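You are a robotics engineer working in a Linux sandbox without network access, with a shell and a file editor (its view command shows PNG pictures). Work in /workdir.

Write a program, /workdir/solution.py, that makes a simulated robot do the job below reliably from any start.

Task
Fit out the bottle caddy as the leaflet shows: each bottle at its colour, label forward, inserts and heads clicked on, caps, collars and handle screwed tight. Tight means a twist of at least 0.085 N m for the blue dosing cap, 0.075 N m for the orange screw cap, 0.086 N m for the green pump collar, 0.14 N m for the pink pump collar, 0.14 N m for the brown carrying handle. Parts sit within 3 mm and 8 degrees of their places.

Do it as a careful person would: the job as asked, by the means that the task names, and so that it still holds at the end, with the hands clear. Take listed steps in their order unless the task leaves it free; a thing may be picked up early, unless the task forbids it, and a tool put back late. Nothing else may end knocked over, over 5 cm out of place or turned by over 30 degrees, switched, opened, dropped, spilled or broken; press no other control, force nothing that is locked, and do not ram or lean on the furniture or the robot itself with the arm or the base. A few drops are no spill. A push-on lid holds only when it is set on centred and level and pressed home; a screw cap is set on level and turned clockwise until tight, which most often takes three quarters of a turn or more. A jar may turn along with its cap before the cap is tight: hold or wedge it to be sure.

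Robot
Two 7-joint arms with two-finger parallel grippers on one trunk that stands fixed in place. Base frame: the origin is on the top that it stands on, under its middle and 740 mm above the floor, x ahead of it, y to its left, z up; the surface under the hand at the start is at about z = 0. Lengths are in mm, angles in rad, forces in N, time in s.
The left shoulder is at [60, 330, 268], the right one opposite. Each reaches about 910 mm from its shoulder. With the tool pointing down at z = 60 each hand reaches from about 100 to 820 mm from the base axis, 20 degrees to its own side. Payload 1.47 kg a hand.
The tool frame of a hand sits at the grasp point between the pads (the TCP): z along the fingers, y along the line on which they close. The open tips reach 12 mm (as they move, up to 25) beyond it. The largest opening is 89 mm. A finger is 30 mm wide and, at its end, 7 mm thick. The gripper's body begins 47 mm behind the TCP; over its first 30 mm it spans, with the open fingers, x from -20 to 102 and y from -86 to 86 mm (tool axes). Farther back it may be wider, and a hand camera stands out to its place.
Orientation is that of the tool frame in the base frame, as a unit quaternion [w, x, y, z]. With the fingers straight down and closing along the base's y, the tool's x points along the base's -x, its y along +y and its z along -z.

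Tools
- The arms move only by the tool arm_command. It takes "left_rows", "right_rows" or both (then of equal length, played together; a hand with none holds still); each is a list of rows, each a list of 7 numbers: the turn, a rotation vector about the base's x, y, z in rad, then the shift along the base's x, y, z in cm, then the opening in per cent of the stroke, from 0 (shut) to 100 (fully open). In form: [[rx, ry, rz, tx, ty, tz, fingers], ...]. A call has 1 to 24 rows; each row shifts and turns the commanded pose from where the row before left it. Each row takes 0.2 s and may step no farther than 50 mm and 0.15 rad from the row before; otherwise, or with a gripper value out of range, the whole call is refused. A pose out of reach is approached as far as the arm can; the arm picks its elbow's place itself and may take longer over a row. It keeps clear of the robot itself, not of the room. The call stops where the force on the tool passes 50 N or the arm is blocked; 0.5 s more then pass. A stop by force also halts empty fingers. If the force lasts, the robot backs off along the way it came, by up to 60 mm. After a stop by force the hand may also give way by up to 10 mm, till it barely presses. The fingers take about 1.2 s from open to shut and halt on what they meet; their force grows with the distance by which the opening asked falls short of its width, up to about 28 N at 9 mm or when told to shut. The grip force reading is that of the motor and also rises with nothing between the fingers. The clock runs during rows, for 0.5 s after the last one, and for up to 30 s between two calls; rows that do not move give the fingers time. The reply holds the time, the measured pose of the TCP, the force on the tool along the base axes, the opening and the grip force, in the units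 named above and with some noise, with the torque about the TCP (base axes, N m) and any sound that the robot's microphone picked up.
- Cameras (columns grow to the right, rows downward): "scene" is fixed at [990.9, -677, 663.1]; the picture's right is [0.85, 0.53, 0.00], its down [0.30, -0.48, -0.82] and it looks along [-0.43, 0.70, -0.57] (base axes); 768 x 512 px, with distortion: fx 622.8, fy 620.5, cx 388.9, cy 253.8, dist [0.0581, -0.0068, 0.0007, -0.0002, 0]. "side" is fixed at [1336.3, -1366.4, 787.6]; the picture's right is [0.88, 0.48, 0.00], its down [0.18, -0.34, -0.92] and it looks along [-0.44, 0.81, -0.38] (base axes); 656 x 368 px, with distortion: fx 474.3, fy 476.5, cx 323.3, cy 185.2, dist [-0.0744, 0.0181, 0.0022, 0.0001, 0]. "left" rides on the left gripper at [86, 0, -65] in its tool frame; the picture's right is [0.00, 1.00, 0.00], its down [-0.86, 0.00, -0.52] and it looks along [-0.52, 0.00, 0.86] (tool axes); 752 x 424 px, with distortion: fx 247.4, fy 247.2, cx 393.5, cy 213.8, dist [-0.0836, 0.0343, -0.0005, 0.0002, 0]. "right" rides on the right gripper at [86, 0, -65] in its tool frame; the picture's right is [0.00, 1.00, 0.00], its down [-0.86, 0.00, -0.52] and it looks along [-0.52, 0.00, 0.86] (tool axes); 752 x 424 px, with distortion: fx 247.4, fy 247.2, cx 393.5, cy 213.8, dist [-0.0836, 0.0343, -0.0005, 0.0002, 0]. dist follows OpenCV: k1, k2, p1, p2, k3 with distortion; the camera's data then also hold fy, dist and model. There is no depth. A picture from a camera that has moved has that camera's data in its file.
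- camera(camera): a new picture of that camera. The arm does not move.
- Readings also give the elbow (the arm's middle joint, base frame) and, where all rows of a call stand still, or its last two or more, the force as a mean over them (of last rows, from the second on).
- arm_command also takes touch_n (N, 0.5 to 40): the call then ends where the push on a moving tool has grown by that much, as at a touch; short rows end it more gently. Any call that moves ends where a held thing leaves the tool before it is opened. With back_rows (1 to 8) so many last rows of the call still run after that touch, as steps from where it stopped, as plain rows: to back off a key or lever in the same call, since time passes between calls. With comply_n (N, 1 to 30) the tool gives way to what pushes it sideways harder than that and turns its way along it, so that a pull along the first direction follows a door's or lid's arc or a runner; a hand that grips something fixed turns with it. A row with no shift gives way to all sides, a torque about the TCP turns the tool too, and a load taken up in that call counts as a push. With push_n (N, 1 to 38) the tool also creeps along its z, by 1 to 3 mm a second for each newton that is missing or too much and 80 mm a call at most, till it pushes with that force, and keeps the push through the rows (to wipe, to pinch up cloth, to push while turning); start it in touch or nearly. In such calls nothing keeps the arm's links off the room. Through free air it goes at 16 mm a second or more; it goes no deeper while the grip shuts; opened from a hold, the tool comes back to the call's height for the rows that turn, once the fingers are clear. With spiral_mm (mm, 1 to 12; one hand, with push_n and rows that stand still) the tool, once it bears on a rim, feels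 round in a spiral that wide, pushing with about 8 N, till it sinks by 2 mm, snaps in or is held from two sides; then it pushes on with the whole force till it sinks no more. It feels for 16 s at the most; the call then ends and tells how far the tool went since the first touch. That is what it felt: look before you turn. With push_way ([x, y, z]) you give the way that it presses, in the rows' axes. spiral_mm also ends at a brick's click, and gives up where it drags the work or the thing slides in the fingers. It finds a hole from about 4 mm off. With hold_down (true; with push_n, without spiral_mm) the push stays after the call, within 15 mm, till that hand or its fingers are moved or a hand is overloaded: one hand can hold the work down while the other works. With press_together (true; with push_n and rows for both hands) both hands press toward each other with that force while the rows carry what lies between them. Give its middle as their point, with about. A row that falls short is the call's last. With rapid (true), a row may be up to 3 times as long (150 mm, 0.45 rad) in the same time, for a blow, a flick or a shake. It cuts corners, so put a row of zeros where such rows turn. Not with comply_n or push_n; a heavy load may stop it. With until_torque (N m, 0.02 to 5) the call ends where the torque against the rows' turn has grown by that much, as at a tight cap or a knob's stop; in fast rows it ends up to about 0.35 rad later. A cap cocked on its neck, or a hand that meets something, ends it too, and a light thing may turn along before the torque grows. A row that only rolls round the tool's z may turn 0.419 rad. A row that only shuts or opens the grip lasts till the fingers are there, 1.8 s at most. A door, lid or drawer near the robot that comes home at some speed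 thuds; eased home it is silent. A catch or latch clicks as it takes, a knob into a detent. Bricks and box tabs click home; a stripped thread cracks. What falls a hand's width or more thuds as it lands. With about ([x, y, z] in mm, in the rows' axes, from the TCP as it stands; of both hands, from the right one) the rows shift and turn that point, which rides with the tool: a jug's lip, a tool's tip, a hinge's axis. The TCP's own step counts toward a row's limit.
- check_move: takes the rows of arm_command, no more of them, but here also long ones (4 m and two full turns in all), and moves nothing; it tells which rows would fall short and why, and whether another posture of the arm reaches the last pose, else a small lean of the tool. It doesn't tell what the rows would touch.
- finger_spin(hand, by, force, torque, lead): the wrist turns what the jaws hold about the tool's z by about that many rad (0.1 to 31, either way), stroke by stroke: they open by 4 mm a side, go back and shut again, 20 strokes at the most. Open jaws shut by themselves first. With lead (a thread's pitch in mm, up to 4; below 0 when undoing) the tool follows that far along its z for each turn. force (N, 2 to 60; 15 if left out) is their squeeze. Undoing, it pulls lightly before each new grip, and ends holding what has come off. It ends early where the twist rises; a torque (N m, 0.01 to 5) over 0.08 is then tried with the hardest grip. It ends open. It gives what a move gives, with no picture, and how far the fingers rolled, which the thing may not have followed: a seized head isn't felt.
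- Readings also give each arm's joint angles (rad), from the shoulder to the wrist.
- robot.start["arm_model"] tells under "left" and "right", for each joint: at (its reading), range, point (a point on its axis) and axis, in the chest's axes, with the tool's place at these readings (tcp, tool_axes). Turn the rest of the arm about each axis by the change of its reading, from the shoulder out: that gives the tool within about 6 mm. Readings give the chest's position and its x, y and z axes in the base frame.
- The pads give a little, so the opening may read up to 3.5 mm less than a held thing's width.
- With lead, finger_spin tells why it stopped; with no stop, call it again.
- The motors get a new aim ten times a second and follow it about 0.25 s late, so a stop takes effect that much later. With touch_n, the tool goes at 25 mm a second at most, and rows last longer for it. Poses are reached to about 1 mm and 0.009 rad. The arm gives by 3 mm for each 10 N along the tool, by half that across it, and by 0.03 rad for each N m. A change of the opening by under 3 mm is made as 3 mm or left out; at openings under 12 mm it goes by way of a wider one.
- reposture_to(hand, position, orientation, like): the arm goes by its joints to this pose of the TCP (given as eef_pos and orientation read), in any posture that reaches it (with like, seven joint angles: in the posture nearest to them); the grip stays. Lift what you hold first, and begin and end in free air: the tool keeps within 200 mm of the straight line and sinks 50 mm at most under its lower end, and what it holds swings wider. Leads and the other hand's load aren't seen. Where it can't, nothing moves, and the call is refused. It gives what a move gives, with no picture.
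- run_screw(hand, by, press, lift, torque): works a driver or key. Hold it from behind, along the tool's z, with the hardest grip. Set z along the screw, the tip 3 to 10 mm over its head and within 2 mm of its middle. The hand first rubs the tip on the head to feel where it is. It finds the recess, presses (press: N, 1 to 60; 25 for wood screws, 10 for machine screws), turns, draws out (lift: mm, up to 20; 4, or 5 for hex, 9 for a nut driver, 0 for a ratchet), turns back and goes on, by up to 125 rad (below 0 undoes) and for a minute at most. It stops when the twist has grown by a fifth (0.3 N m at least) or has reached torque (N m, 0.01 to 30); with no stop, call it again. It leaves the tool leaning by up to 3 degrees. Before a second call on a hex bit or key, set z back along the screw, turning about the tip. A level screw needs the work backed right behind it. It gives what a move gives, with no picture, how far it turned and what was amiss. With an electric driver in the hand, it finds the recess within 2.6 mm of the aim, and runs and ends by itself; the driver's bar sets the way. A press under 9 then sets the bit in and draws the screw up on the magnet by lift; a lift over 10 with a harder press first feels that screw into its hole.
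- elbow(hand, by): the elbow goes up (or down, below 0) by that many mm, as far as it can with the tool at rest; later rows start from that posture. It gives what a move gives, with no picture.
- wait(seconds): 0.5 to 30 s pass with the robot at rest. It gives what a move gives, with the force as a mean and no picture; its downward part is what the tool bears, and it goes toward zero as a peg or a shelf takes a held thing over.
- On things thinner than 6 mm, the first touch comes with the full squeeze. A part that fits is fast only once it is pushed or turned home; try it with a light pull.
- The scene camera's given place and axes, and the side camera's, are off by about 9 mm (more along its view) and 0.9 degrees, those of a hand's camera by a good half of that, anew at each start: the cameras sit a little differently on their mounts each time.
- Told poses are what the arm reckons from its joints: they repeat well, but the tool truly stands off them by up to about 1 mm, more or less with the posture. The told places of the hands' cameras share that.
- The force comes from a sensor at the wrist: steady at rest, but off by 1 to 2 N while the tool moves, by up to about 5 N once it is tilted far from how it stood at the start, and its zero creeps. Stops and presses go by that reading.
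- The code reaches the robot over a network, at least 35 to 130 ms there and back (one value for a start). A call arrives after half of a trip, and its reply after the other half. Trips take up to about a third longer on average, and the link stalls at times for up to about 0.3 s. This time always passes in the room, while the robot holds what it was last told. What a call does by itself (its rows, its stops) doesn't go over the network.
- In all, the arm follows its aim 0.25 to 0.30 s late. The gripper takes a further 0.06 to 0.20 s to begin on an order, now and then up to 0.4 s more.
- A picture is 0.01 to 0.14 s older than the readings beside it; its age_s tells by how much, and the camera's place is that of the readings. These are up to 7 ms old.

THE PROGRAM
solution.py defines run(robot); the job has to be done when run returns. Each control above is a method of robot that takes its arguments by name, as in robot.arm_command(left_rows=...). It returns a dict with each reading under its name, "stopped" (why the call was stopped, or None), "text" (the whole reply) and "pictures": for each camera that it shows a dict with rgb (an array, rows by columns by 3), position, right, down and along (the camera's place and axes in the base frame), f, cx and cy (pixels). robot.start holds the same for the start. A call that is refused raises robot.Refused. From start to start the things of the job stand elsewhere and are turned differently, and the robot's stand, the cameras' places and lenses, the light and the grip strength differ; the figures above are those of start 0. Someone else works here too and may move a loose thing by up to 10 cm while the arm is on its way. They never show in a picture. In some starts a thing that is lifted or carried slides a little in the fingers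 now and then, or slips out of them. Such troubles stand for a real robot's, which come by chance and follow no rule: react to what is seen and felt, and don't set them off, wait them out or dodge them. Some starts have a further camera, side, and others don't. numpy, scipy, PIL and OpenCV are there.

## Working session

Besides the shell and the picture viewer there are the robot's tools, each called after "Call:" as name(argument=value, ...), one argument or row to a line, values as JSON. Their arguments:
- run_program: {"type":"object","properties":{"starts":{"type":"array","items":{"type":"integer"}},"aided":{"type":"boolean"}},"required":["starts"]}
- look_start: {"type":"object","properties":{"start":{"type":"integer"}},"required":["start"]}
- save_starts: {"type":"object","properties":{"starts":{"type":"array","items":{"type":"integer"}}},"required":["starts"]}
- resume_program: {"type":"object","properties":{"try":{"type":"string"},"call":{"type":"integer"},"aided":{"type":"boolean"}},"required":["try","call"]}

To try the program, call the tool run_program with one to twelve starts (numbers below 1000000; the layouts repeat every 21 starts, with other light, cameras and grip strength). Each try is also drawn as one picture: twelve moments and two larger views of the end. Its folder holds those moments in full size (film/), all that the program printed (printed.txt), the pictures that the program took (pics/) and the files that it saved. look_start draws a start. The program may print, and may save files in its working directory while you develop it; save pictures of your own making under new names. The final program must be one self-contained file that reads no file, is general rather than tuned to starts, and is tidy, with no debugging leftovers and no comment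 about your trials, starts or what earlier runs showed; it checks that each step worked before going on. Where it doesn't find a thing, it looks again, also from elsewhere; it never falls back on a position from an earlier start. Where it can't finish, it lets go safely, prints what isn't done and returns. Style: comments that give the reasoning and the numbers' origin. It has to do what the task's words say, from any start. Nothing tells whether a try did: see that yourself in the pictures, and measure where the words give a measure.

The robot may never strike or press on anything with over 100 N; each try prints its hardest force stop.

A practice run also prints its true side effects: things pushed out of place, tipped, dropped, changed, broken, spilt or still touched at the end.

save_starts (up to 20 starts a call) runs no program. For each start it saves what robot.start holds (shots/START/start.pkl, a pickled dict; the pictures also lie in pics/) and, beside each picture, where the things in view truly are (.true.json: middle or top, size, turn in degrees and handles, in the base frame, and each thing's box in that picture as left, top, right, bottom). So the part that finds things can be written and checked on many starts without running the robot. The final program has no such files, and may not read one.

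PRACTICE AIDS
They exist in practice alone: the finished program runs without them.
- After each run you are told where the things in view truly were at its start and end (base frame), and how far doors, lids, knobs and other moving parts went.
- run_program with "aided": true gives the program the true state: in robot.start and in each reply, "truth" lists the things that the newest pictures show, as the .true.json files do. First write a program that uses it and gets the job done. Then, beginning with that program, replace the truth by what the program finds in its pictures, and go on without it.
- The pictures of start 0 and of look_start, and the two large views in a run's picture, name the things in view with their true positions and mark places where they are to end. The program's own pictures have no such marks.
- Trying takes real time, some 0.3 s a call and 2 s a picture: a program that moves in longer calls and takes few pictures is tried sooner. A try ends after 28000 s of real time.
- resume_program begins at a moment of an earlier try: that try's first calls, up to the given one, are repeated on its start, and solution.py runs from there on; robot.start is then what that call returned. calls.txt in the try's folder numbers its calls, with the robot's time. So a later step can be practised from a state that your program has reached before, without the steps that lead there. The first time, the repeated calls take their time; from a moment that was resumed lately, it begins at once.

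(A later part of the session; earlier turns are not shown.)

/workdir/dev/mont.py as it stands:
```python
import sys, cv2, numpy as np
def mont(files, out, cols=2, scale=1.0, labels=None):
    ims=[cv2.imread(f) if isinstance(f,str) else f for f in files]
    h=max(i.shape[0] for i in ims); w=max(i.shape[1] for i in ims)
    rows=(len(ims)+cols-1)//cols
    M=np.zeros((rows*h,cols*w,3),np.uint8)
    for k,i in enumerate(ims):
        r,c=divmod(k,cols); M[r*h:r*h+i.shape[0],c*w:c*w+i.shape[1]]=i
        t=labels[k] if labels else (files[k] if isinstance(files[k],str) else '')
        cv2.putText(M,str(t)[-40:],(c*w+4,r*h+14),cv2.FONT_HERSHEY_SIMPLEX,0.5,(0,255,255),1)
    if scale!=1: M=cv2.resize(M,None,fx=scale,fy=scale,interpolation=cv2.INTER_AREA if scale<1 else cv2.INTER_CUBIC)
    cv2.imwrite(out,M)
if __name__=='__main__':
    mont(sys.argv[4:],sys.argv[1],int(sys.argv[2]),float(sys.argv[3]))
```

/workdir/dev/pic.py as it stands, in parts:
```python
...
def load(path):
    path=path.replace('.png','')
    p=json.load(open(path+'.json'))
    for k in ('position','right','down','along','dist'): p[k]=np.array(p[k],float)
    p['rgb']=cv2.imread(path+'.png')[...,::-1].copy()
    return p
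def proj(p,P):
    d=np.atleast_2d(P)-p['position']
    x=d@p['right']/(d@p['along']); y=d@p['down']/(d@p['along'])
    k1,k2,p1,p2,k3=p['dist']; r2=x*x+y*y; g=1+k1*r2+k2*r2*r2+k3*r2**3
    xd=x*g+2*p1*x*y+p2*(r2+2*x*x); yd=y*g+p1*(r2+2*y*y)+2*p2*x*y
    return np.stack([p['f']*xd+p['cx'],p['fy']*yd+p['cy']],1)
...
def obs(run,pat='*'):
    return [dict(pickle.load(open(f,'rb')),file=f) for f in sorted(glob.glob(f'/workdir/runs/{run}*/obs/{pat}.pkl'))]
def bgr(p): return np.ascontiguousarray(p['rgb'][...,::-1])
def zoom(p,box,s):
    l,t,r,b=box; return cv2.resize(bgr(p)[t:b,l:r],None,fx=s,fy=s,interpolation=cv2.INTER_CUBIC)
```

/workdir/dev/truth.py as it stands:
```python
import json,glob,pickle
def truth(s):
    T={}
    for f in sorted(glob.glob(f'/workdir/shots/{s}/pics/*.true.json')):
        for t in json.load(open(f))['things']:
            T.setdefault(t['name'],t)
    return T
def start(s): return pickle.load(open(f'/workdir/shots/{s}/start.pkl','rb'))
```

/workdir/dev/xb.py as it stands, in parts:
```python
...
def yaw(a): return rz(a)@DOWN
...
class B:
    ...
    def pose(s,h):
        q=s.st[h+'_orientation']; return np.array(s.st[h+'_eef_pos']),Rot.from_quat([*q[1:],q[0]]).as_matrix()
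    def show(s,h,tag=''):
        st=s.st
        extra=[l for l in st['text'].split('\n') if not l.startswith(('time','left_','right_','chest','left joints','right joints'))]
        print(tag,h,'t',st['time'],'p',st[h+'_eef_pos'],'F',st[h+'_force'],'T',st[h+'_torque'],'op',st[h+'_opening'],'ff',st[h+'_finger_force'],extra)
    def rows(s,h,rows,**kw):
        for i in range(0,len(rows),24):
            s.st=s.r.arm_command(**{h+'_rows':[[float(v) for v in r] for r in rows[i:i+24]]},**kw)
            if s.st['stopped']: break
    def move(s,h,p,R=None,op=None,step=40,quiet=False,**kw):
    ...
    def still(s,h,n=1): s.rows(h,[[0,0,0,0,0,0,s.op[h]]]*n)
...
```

View /workdir/view/a.png

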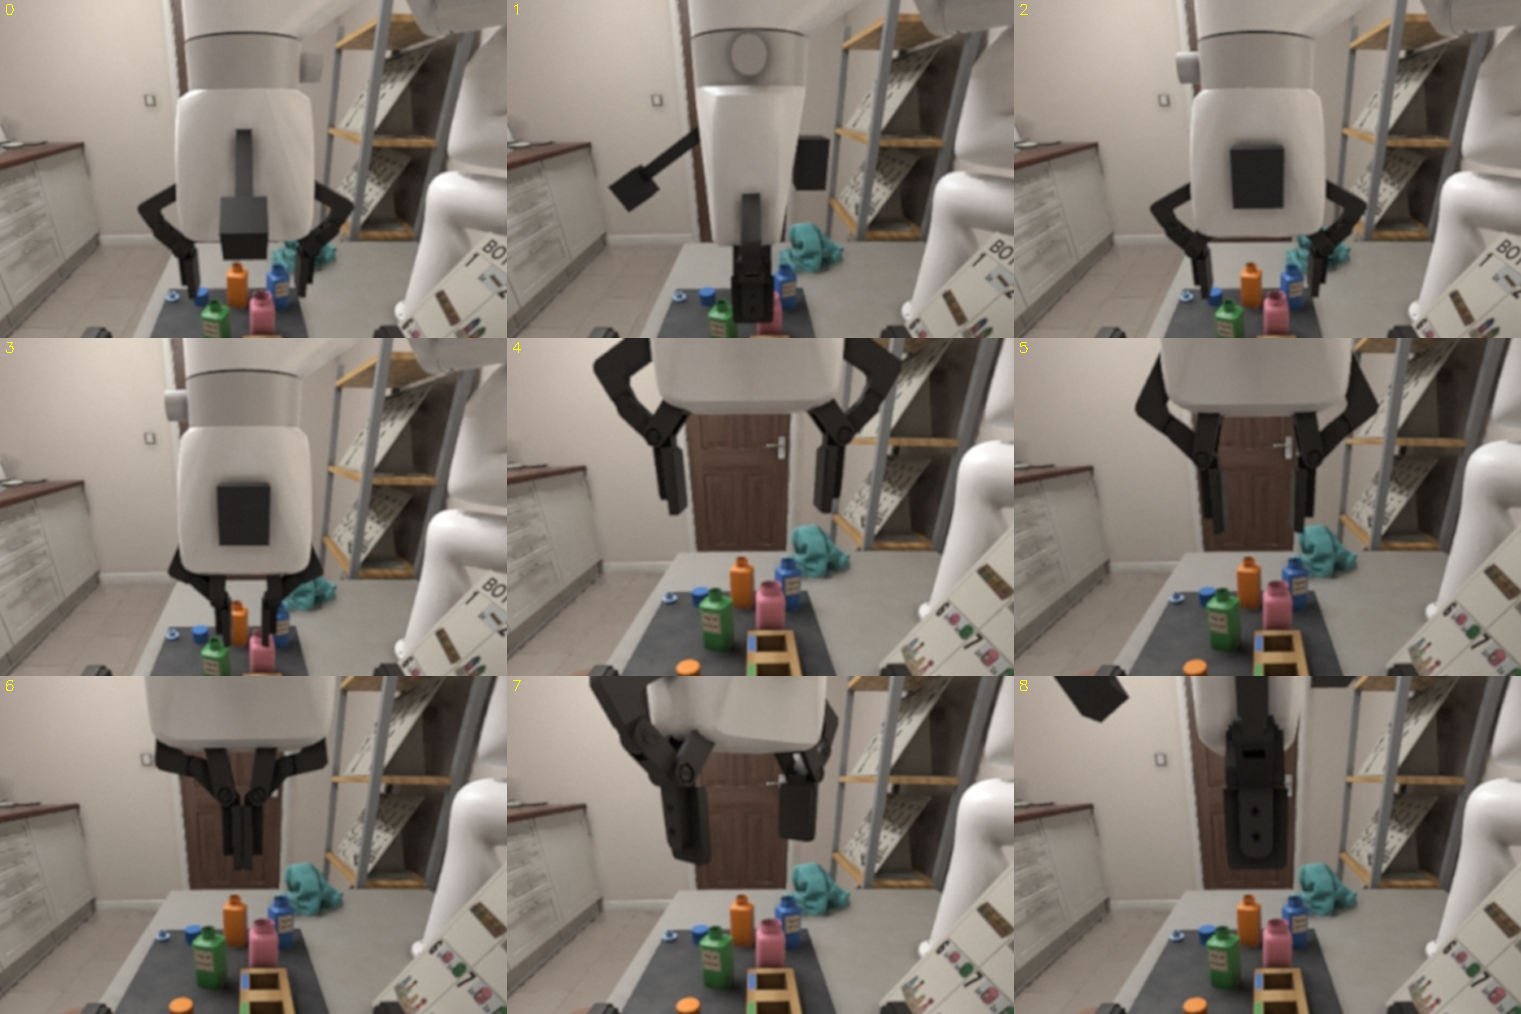

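View /workdir/view/b.png

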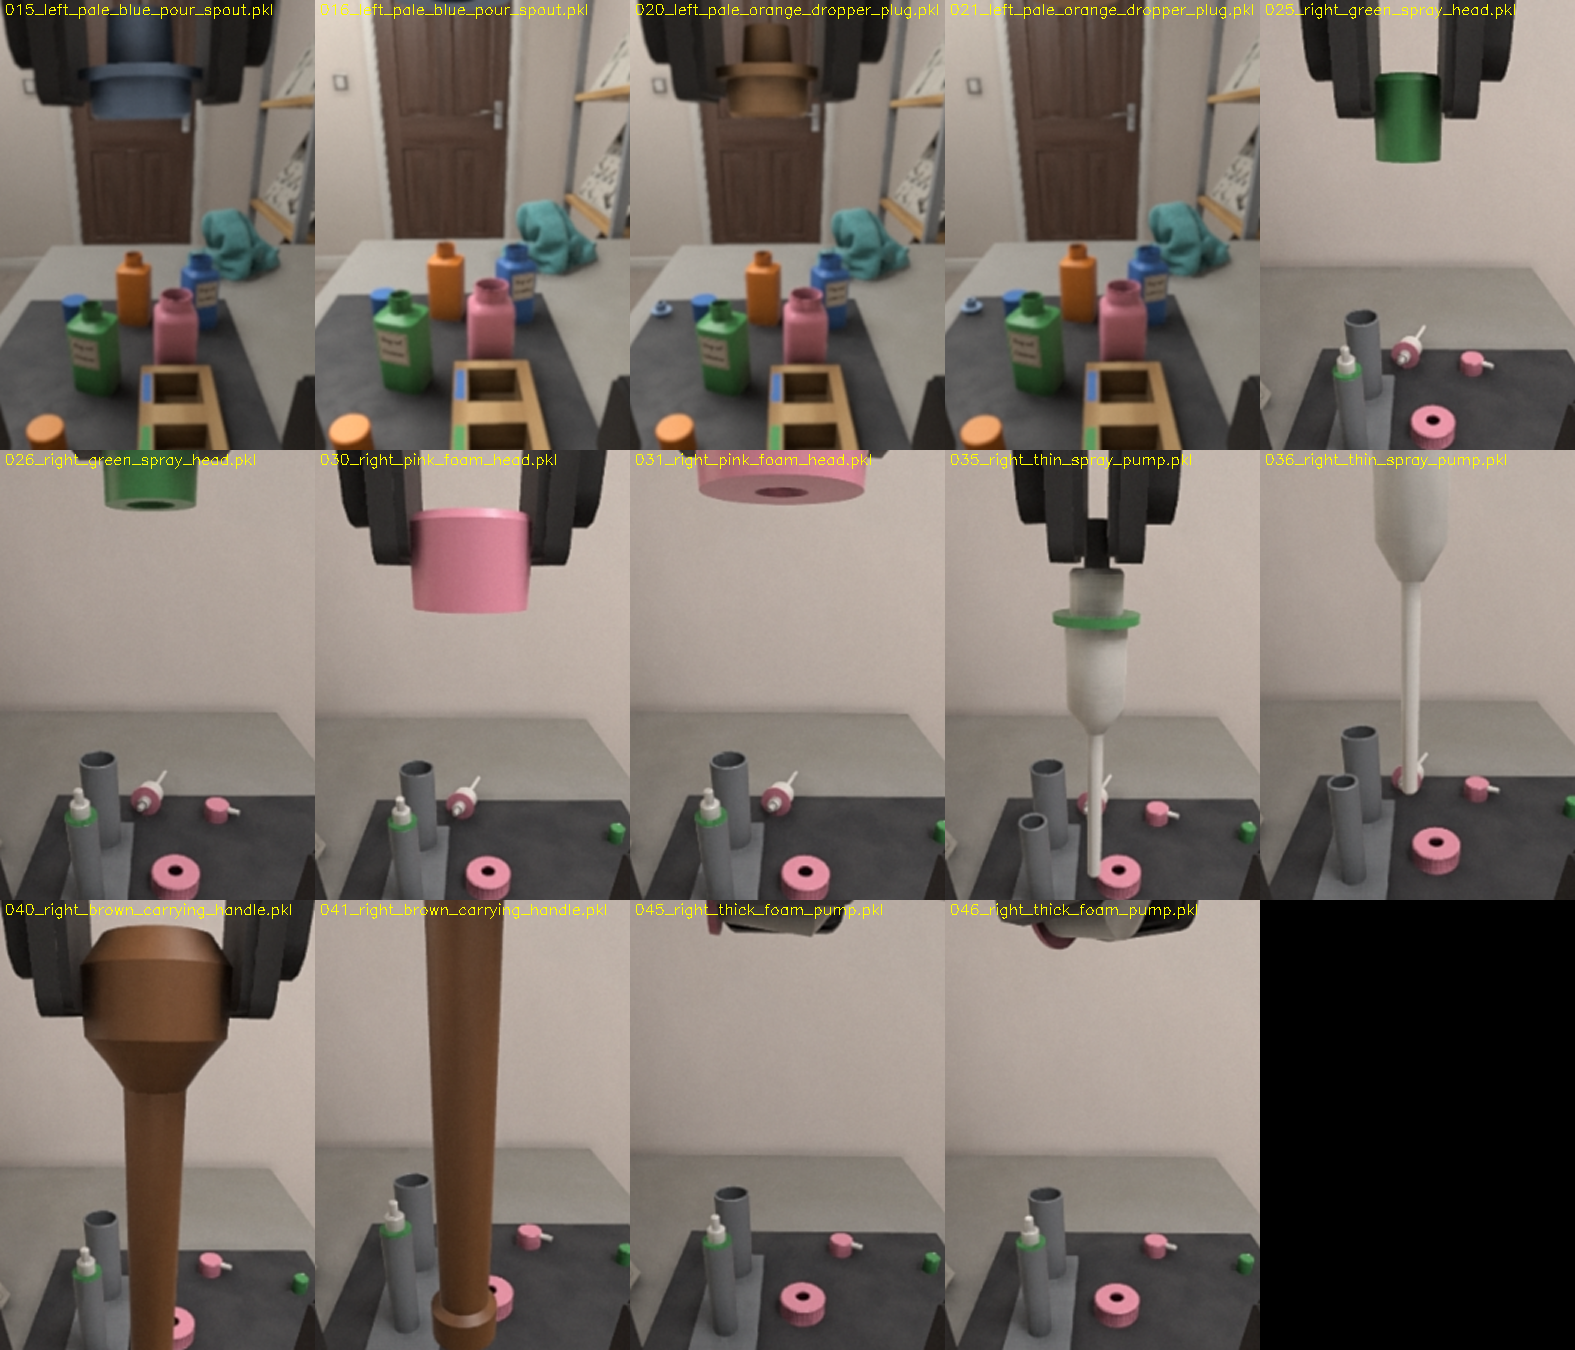

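```bash
cd /workdir; cat >> dev/pic.py <<'EOF'
from scipy.spatial.transform import Rotation as Rot
CAL={11:{'right':[0.507,-0.208,-1.534,-0.194,0.169,-0.332],'left':[3.273,6.761,-3.934,0.151,0.161,0.407]},
     0:{'right':[-0.545,1.085,-10.163,-0.065,0.034,-0.016],'left':[2.577,-1.794,-6.715,-0.19,-0.066,-0.204]}}
def fix(p,s):
    x=np.array(CAL[s][p['cam']]); R=np.stack([p['right'],p['down'],p['along']],1); p=dict(p)
    p['position']=p['position']+R@x[:3]; R=R@Rot.from_rotvec(np.radians(x[3:])).as_matrix()
    p['right'],p['down'],p['along']=R.T; return p
def toolpose(p,h):
    q=p['st'][h+'_orientation']; return np.array(p['st'][h+'_eef_pos']),Rot.from_quat([*q[1:],q[0]]).as_matrix()
def rect(p,o,u,v,ur,vr,s=6,grid=10,gain=1):
    U,V=np.meshgrid(np.arange(ur[0]*s,ur[1]*s)/s,np.arange(vr[0]*s,vr[1]*s)/s)
    uv=proj(p,np.array(o)+U.reshape(-1,1)*u+V.reshape(-1,1)*v).astype(np.float32)
    im=cv2.remap(bgr(p),uv[:,0].reshape(U.shape),uv[:,1].reshape(U.shape),cv2.INTER_CUBIC)
    im=np.clip(255*(im/255.)**(1/gain),0,255).astype(np.uint8)
    ov=im.copy()
    for a in range(int(np.ceil(ur[0]/grid))*grid,ur[1],grid):
        x=int((a-ur[0])*s); cv2.line(ov,(x,0),(x,9999),(0,255,255),1); cv2.putText(im,str(a),(x+1,28),0,0.35,(0,0,255),1); cv2.putText(ov,str(a),(x+1,28),0,0.35,(0,0,255),1)
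    for a in range(int(np.ceil(vr[0]/grid))*grid,vr[1],grid):
        y=int((a-vr[0])*s); cv2.line(ov,(0,y),(9999,y),(0,255,255),1); cv2.putText(im,str(a),(1,y-1),0,0.35,(0,0,255),1); cv2.putText(ov,str(a),(1,y-1),0,0.35,(0,0,255),1)
    return cv2.addWeighted(im,0.7,ov,0.3,0)
EOF
python3 -c "
import sys; sys.path.insert(0,'dev')
from pic import *
from mont import mont
def v(n,h,ur,vr,s,ax=1,grid=10,gain=1.5,off=0):
    p=fix(obs('006','%03d*'%n)[0],11); t,R=toolpose(p,h)
    return rect(p,t+off*R[:,1-ax],R[:,ax],R[:,2],ur,vr,s,grid,gain)
a=[v(3,'right',(-110,110),(-200,40),3,1,20),v(2,'right',(-110,110),(-200,40),3,0,20),v(6,'right',(-110,110),(-80,40),3,1,20,off=-15),v(7,'right',(-110,110),(-80,40),3,1,20,off=-15)]
cv2.imwrite('view/a.png',np.vstack([np.hstack(a[:2]),np.hstack(a[2:])]))
a=[v(15,'right',(-30,30),(0,35),8,1,5),v(20,'right',(-30,30),(0,35),8,1,5),v(25,'left',(-30,30),(5,40),8,1,5)]
b=[v(35,'left',(-30,30),(10,135),6),v(40,'left',(-30,30),(-10,115),6),v(41,'left',(-30,30),(50,175),6),v(36,'left',(-30,30),(10,135),6)]
cv2.imwrite('view/b.png',np.vstack([np.hstack(a),np.hstack(b)]))
"
```

```text
(no output)
```

View /workdir/view/a.png

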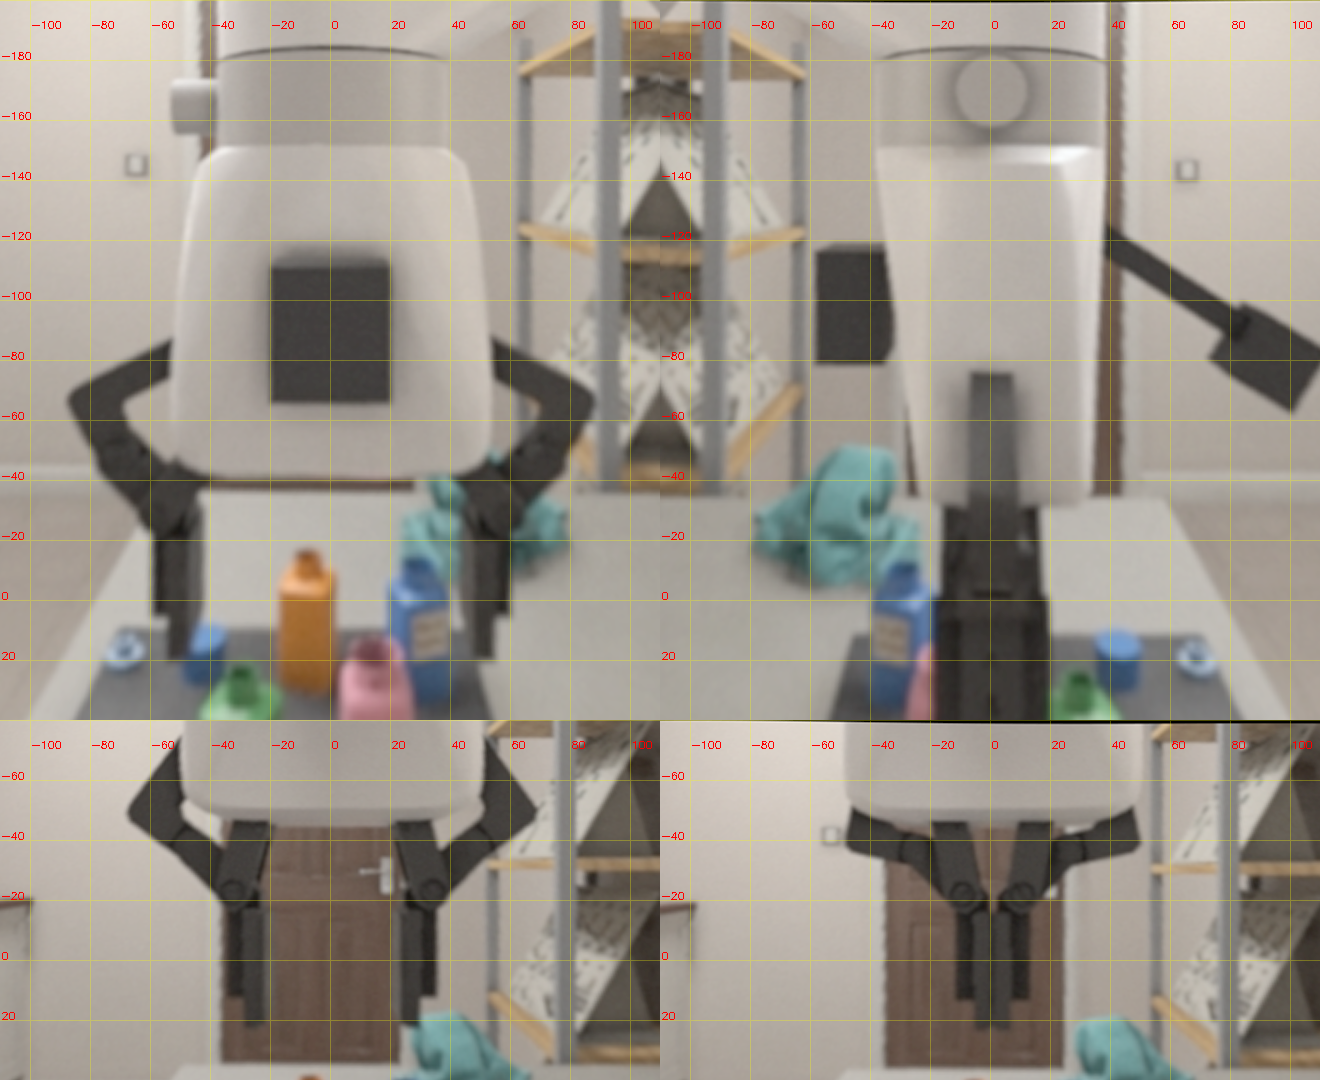

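View /workdir/view/b.png

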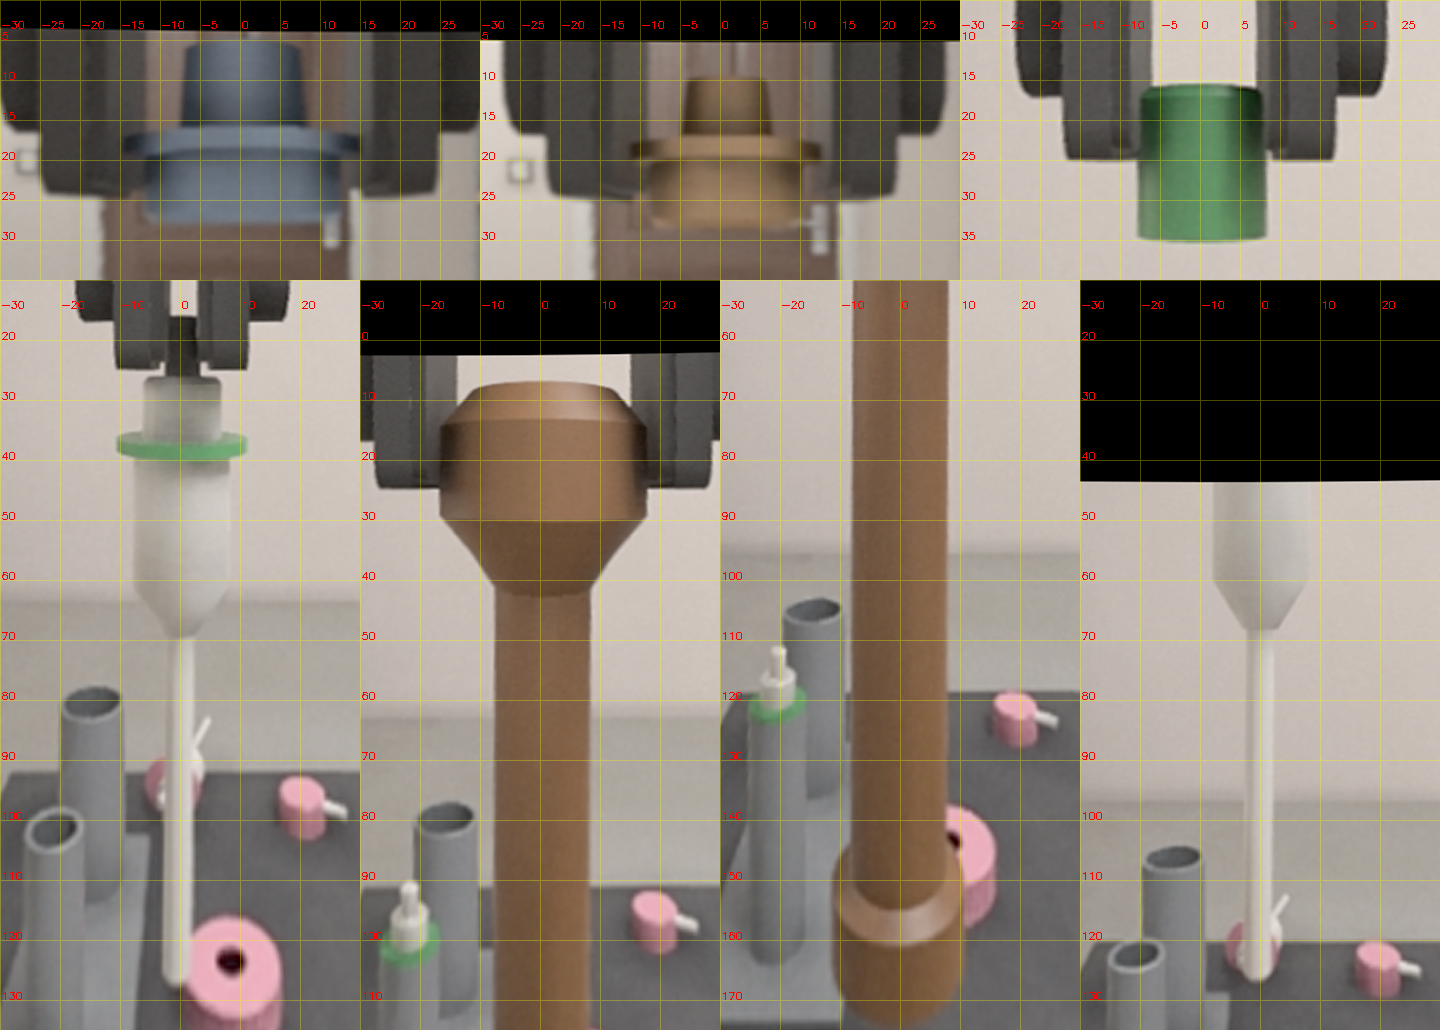

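```bash
cd /workdir
python3 -c "
import sys; sys.path.insert(0,'dev')
from pic import *
from truth import *
S=start(11); ims=[]
for h in ('right','left'):
    p=dict(S['pictures'][h],cam=h,st=S); p=fix(p,11); t,R=toolpose(p,h)
    s=4; l,tp=60,235
    im=zoom(p,(l,tp,400,424),s); im=(255*(im/255.)**0.6).astype(np.uint8)
    def line(a,b,c=(0,0,255)):
        P=np.linspace(a,b,20)@R.T+t; uv=(proj(p,P)-[l,tp]+0.5)*s-0.5
        cv2.polylines(im,[(uv*16).astype(np.int32)],False,c,1,cv2.LINE_AA,4)
    for y in (-44.35,-51.35):
        line([15,y,-28],[15,y,12]); line([15,y,12],[-15,y,12]); line([-15,y,12],[-15,y,-28])
    ims.append(im)
cv2.imwrite('view/a.png',np.vstack(ims))
"
```

```text
(no output)
```

View /workdir/view/a.png

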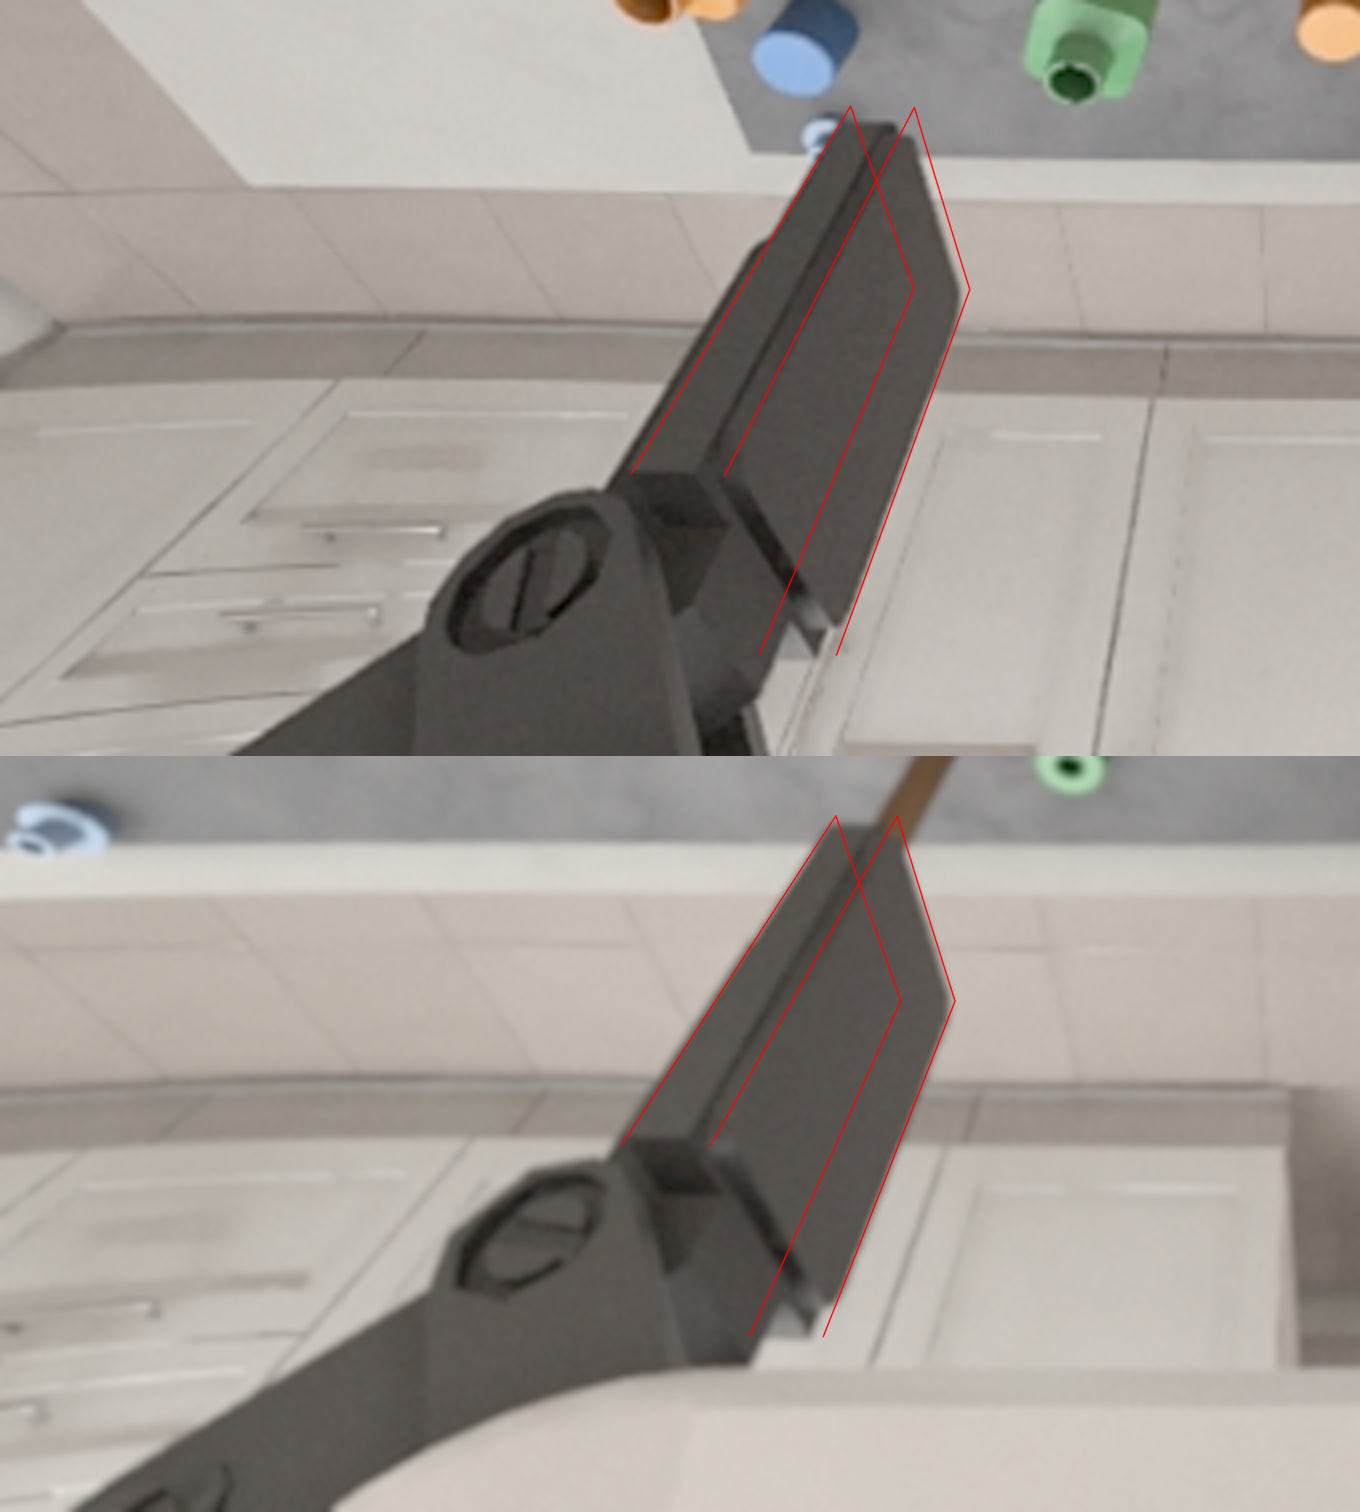

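```bash
cd /workdir; cat > solution.py <<'EOF'
import sys; sys.path.insert(0,'/workdir/dev')
from xb import *
pi=np.pi
def run(robot):
    b=B(robot); h='right'
    b.move(h,[480,-200,200],yaw(-1.5),quiet=True); b.still(h,3)
    p0,R0=b.pose(h); cum=np.zeros(3)
    rng=np.random.default_rng(0)
    for d in ([0,0,0],[0.3,0,0],[0.3,0,0],[0.3,0,0],[-0.3,0,0],[-0.3,0,0],[-0.3,0,0],[0,.5,0],[0,.5,0],[0,-1,0],[0,0,-.5],[0,0,-.5],[0,0,1],[20,0,0],[0,0,0],[-20,0,0],[0,0,0],[0,0,-40],[0,0,0],[0,0,40],[0,0,0],[0,40,0],[0,-40,0],[0,0,-5],[0,0,-5],[0,0,-5],[0,0,-5],[0,0,20]):
        cum+=d; b.rows(h,[[0,0,0,*(np.array(d)/10),100]]); p,R=b.pose(h)
        c=robot.camera(camera=h)['pictures'][h]['position'] if abs(np.array(d)).max()>10 else None
        print(d,'err',p-p0-cum,np.round(Rot.from_matrix(R@R0.T).as_rotvec()*1000),'' if c is None else c-p, b.st[h+'_force'])
    for k in range(3):
        r=robot.wait(seconds=0.5); b.st=r; p,R=b.pose(h); print('wait',p-p0-cum,r[h+'_force'],r[h+'_torque'])
    for w in (0.002,0.002,-0.004,0.01,-0.01):
        b.rows(h,[[w,0,0,0,0,0,100]]); p,R=b.pose(h); print(w,p-p0-cum,np.round(Rot.from_matrix(R@R0.T).as_rotvec()*1000))
    b.move(h,[575,-120,45],yaw(-2.5),0)
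    b.rows(h,[[0,0,0,0,0,-0.2,0]]*10,touch_n=4); b.show(h,'touch'); print(b.st['stopped'])
    b.still(h,2); b.show(h,'still')
    b.rows(h,[[0,0,0,0,0,0.1,0]]); b.show(h,'up1')
    b.rows(h,[[0,0,0,0,0,0.1,0]]); b.show(h,'up1')
    b.rows(h,[[0,0,0,0,0,0.3,0]]); b.show(h,'up3')
    b.rows(h,[[0,0,0,0,0,-0.05,0]]*24,touch_n=3); b.show(h,'touch slow'); print(b.st['stopped'])
    b.rows(h,[[0,0,0,0,0,-0.1,0]]); b.show(h,'dn1')
    b.rows(h,[[0,0,0,0,0,-0.1,0]]); b.show(h,'dn1')
    b.rows(h,[[0,0,0,0,0,-0.2,0]]); b.show(h,'dn2')
    b.rows(h,[[0,0,0,0,0,1,0]]); b.show(h,'up10')
    b.rows(h,[[0,0,0,0,0,0,0]]*10,push_n=10); b.show(h,'push10')
    b.rows(h,[[0,0,0,0,0,0,0]]*2); b.show(h,'still')
    b.rows(h,[[0,0,0,0,0,1,0]]); b.show(h,'up10')
EOF
```

```text
(no output)
```

Call:
run_program(
  starts=[1],
)

```text
start 1: the program ran to its end; ended at 56 s after 59 calls; force stops 0; side effects: none; picture: runs/007_start1/film.png
truly, at the start (base frame, mm): wooden bottle caddy middle [373.0, -74.0, 33.0], turned 97.0 degrees; blue bottle middle [321.0, -370.0, 58.0], turned 113.0 degrees; green bottle middle [486.0, -283.0, 58.0], turned 90.0 degrees; orange bottle middle [409.0, -451.0, 58.0], turned 112.0 degrees; pink bottle middle [386.0, -283.0, 58.0], turned 90.0 degrees; thin spray pump middle [385.0, 147.0, 71.0], turned 90.0 degrees; thick foam pump middle [504.0, 276.0, 21.0], turned -115.0 degrees; pale blue pour spout middle [613.0, -440.0, 19.0], turned -136.0 degrees; blue dosing cap middle [576.0, -355.0, 24.0], turned 90.0 degrees; pale orange dropper plug middle [481.0, -166.0, 17.0], turned 155.0 degrees; orange screw cap middle [576.0, -210.0, 22.0], turned 90.0 degrees; green pump collar middle [634.0, 67.0, 17.0], turned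 77.0 degrees; green spray head middle [578.0, 186.0, 17.0], turned -148.0 degrees; pink pump collar middle [481.0, 94.0, 17.0], turned 101.0 degrees; pink foam head middle [524.0, 200.0, 17.0], turned 113.0 degrees; brown carrying handle middle [593.0, 8.0, 18.0], turned 78.0 degrees
truly, at the end (base frame, mm): wooden bottle caddy middle [373.0, -74.0, 33.0], turned 97.0 degrees; blue bottle middle [321.0, -370.0, 58.0], turned 113.0 degrees; green bottle middle [486.0, -283.0, 58.0], turned 90.0 degrees; orange bottle middle [409.0, -451.0, 58.0], turned 112.0 degrees; pink bottle middle [386.0, -283.0, 58.0], turned 90.0 degrees; thin spray pump middle [385.0, 147.0, 71.0], turned 90.0 degrees; thick foam pump middle [505.0, 276.0, 21.0], turned -115.0 degrees; pale blue pour spout middle [613.0, -440.0, 19.0], turned -136.0 degrees; blue dosing cap middle [576.0, -355.0, 24.0], turned 90.0 degrees; pale orange dropper plug middle [481.0, -166.0, 17.0], turned 155.0 degrees; orange screw cap middle [576.0, -210.0, 22.0], turned 90.0 degrees; green pump collar middle [634.0, 67.0, 17.0], turned 77.0 degrees; green spray head middle [578.0, 186.0, 17.0], turned -148.0 degrees; pink pump collar middle [482.0, 94.0, 17.0], turned 101.0 degrees; pink foam head middle [524.0, 200.0, 17.0], turned 113.0 degrees; brown carrying handle middle [593.0, 8.0, 18.0], turned 78.0 degrees
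 [0. 0. 0.] [-5.2 85.9 65. ] [-0.2, 0.1, -0.5]
wait [ 0.5  0.2 -0.3] [-0.1, 0.1, -0.5] [-0.02, -0.02, 0.0]
wait [ 0.5  0.2 -0.3] [-0.1, 0.0, -0.6] [0.01, -0.03, 0.0]
wait [ 0.5  0.2 -0.3] [-0.1, 0.0, -0.5] [0.0, -0.03, 0.0]
0.002 [ 0.5  0.2 -0.3] [0. 0. 0.]
0.002 [ 0.5  0.2 -0.3] [0. 0. 0.]
-0.004 [ 0.5  0.2 -0.3] [0. 0. 0.]
0.01 [ 0.6  0.2 -0.2] [ 7. -4. -0.]
-0.01 [ 0.3  0.2 -0.5] [0. 0. 0.]
move err [ 1.1 -0.4  0.2] [-4.  5. -1.] right t 39.2 p [576.1, -120.4, 45.2] F [0.2, -0.1, -0.2] T [0.03, 0.02, 0.0] op 0.0 ff 22.8 []
touch right t 41.5 p [575.4, -120.4, 33.0] F [-0.2, -0.2, 0.6] T [0.0, 0.02, 0.0] op 0.0 ff 22.8 ["stopped in row 8 (right hand): the force on the tool changed by as much as was asked; the commanded pose now lies on the row's line, as far along as the tool got"]
stopped in row 8 (right hand): the force on the tool changed by as much as was asked; the commanded pose now lies on the row's line, as far along as the tool got
still right t 42.5 p [575.6, -120.3, 33.0] F [0.0, -0.1, 0.2] T [-0.01, 0.01, -0.01] op 0.0 ff 22.6 []
up1 right t 43.4 p [575.4, -120.4, 33.9] F [0.0, 0.0, -0.1] T [0.0, -0.02, 0.01] op 0.0 ff 22.4 []
up1 right t 44.2 p [575.6, -120.4, 34.9] F [0.0, -0.1, -0.1] T [0.02, -0.01, 0.0] op 0.0 ff 23.1 []
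up3 right t 45.1 p [575.5, -120.2, 38.3] F [-0.3, -0.2, -0.2] T [0.01, -0.05, 0.0] op 0.0 ff 22.9 []
touch slow right t 48.3 p [575.7, -120.4, 33.0] F [-0.1, 0.2, 0.2] T [-0.03, 0.01, 0.0] op 0.0 ff 22.1 ["stopped in row 13 (right hand): the force on the tool changed by as much as was asked; the commanded pose now lies on the row's line, as far along as the tool got"]
stopped in row 13 (right hand): the force on the tool changed by as much as was asked; the commanded pose now lies on the row's line, as far along as the tool got
dn1 right t 49.1 p [575.7, -120.4, 33.0] F [-1.2, -0.2, 2.4] T [-0.01, 0.01, 0.01] op 0.0 ff 21.9 []
dn1 right t 50.0 p [575.7, -120.5, 33.0] F [-2.3, -0.5, 4.5] T [-0.01, 0.02, 0.01] op 0.0 ff 21.8 []
dn2 right t 50.9 p [575.7, -120.5, 32.9] F [-4.8, -1.3, 8.8] T [0.01, 0.02, 0.02] op 0.0 ff 22.3 []
up10 right t 51.7 p [575.3, -120.6, 39.1] F [-0.1, 0.1, -0.1] T [-0.02, -0.02, 0.0] op 0.0 ff 22.9 []
push10 right t 54.4 p [575.7, -120.7, 32.9] F [-5.3, -1.4, 9.0] T [0.0, 0.0, 0.03] op 0.0 ff 22.2 []
still right t 55.4 p [575.7, -120.6, 32.9] F [-5.2, -1.3, 8.9] T [0.0, 0.03, 0.02] op 0.0 ff 21.5 []
up10 right t 56.3 p [575.3, -120.7, 38.6] F [-0.2, 0.2, 0.1] T [-0.03, -0.04, 0.0] op 0.0 ff 22.8 []
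```

```bash
cd /workdir; cut -c1-260 runs/007*/printed.txt
```

```text
[0, 0, 0] err [0.1 0.  0. ] [0. 0. 0.]  [-0.1, 0.0, 0.0]
[0.3, 0, 0] err [ 0.7  0.2 -0.2] [ 0.  0. -1.]  [-0.5, 0.1, 0.1]
[0.3, 0, 0] err [-0.   0.3 -0.2] [0. 0. 0.]  [-0.2, 0.3, 0.1]
[0.3, 0, 0] err [-0.   0.1 -0.2] [0. 0. 0.]  [0.1, 0.1, 0.2]
[-0.3, 0, 0] err [ 0.8 -0.3 -0.2] [0. 0. 0.]  [-0.3, 0.3, -0.1]
[-0.3, 0, 0] err [ 0.3  0.3 -0.2] [0. 0. 0.]  [-0.3, 0.2, 0.1]
[-0.3, 0, 0] err [ 0.6  0.3 -0.2] [0. 0. 0.]  [-0.3, 0.2, 0.0]
[0, 0.5, 0] err [ 0.6 -0.2 -0.2] [0. 0. 0.]  [-0.3, 0.1, 0.0]
[0, 0.5, 0] err [ 0.5  0.8 -0.3] [0. 0. 0.]  [-0.3, 0.0, 0.0]
[0, -1, 0] err [ 0.9  0.1 -0.2] [0. 0. 0.]  [-0.2, -0.2, 0.0]
[0, 0, -0.5] err [0.8 0.3 0.3] [0. 0. 0.]  [-0.1, -0.2, 0.0]
[0, 0, -0.5] err [ 0.8  0.1 -0.3] [0. 0. 0.]  [-0.1, -0.1, -0.2]
[0, 0, 1] err [ 0.8  0.1 -0.4] [0. 0. 0.]  [0.1, 0.1, -0.3]
[20, 0, 0] err [ 1.1  0.  -0.5] [-0.  3.  0.] [-5.5 86.2 64.7] [-0.2, 0.0, -0.2]
[0, 0, 0] err [ 0.8  0.2 -0.5] [0. 0. 0.]  [-0.1, 0.0, -0.2]
[-20, 0, 0] err [ 0.8  0.5 -0.1] [ 1. -1. -0.] [-5.5 86.2 64.9] [0.1, -0.1, -0.5]
[0, 0, 0] err [ 1.1  0.2 -0.2] [0. 0. 0.]  [0.1, -0.1, -0.7]
[0, 0, -40] err [ 1.1 -0.5  0.2] [-0.  3. -1.] [-5.3 85.7 64.8] [-0.3, -0.3, -0.4]
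[0, 0, 0] err [ 0.9 -0.2  0.2] [0. 0. 0.]  [-0.2, -0.3, -0.1]
[0, 0, 40] err [ 0.7 -0.5  0. ] [1. 1. 0.] [-5.4 86.2 65.1] [-0.1, 0.1, -0.4]
[0, 0, 0] err [ 0.6 -0.6  0. ] [0. 0. 0.]  [0.0, 0.1, -0.2]
[0, 40, 0] err [ 0.8 -0.1 -0.2] [-1.  1.  0.] [-5.4 86.8 64.9] [0.2, 0.2, -0.2]
[0, -40, 0] err [ 0.9  0.4 -0.2] [3. 0. 1.] [-5.3 85.6 65.1] [0.0, 0.0, 0.0]
[0, 0, -5] err [ 1.4  0.  -0.3] [ 0.  0. -1.]  [-0.2, -0.1, -0.2]
[0, 0, -5] err [ 1.  -0.4 -0.1] [-0.  3. -1.]  [-0.1, 0.1, 0.1]
[0, 0, -5] err [ 0.9  0.4 -0.3] [0. 0. 0.]  [-0.2, -0.1, -0.2]
[0, 0, -5] err [ 0.3 -0.2 -0.7] [-0.  3.  1.]  [0.0, -0.1, -0.2]
[0, 0, 20] err [ 0.4  0.3 -0.2] [0. 0. 0.] [-5.2 85.9 65. ] [-0.2, 0.1, -0.5]
wait [ 0.5  0.2 -0.3] [-0.1, 0.1, -0.5] [-0.02, -0.02, 0.0]
wait [ 0.5  0.2 -0.3] [-0.1, 0.0, -0.6] [0.01, -0.03, 0.0]
wait [ 0.5  0.2 -0.3] [-0.1, 0.0, -0.5] [0.0, -0.03, 0.0]
0.002 [ 0.5  0.2 -0.3] [0. 0. 0.]
0.002 [ 0.5  0.2 -0.3] [0. 0. 0.]
-0.004 [ 0.5  0.2 -0.3] [0. 0. 0.]
0.01 [ 0.6  0.2 -0.2] [ 7. -4. -0.]
-0.01 [ 0.3  0.2 -0.5] [0. 0. 0.]
move err [ 1.1 -0.4  0.2] [-4.  5. -1.] right t 39.2 p [576.1, -120.4, 45.2] F [0.2, -0.1, -0.2] T [0.03, 0.02, 0.0] op 0.0 ff 22.8 []
touch right t 41.5 p [575.4, -120.4, 33.0] F [-0.2, -0.2, 0.6] T [0.0, 0.02, 0.0] op 0.0 ff 22.8 ["stopped in row 8 (right hand): the force on the tool changed by as much as was asked; the commanded pose now lies on the row's line, as far along as the tool got
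stopped in row 8 (right hand): the force on the tool changed by as much as was asked; the commanded pose now lies on the row's line, as far along as the tool got
still right t 42.5 p [575.6, -120.3, 33.0] F [0.0, -0.1, 0.2] T [-0.01, 0.01, -0.01] op 0.0 ff 22.6 []
up1 right t 43.4 p [575.4, -120.4, 33.9] F [0.0, 0.0, -0.1] T [0.0, -0.02, 0.01] op 0.0 ff 22.4 []
up1 right t 44.2 p [575.6, -120.4, 34.9] F [0.0, -0.1, -0.1] T [0.02, -0.01, 0.0] op 0.0 ff 23.1 []
up3 right t 45.1 p [575.5, -120.2, 38.3] F [-0.3, -0.2, -0.2] T [0.01, -0.05, 0.0] op 0.0 ff 22.9 []
touch slow right t 48.3 p [575.7, -120.4, 33.0] F [-0.1, 0.2, 0.2] T [-0.03, 0.01, 0.0] op 0.0 ff 22.1 ["stopped in row 13 (right hand): the force on the tool changed by as much as was asked; the commanded pose now lies on the row's line, as far along as the t
stopped in row 13 (right hand): the force on the tool changed by as much as was asked; the commanded pose now lies on the row's line, as far along as the tool got
dn1 right t 49.1 p [575.7, -120.4, 33.0] F [-1.2, -0.2, 2.4] T [-0.01, 0.01, 0.01] op 0.0 ff 21.9 []
dn1 right t 50.0 p [575.7, -120.5, 33.0] F [-2.3, -0.5, 4.5] T [-0.01, 0.02, 0.01] op 0.0 ff 21.8 []
dn2 right t 50.9 p [575.7, -120.5, 32.9] F [-4.8, -1.3, 8.8] T [0.01, 0.02, 0.02] op 0.0 ff 22.3 []
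up10 right t 51.7 p [575.3, -120.6, 39.1] F [-0.1, 0.1, -0.1] T [-0.02, -0.02, 0.0] op 0.0 ff 22.9 []
push10 right t 54.4 p [575.7, -120.7, 32.9] F [-5.3, -1.4, 9.0] T [0.0, 0.0, 0.03] op 0.0 ff 22.2 []
still right t 55.4 p [575.7, -120.6, 32.9] F [-5.2, -1.3, 8.9] T [0.0, 0.03, 0.02] op 0.0 ff 21.5 []
up10 right t 56.3 p [575.3, -120.7, 38.6] F [-0.2, 0.2, 0.1] T [-0.03, -0.04, 0.0] op 0.0 ff 22.8 []
```

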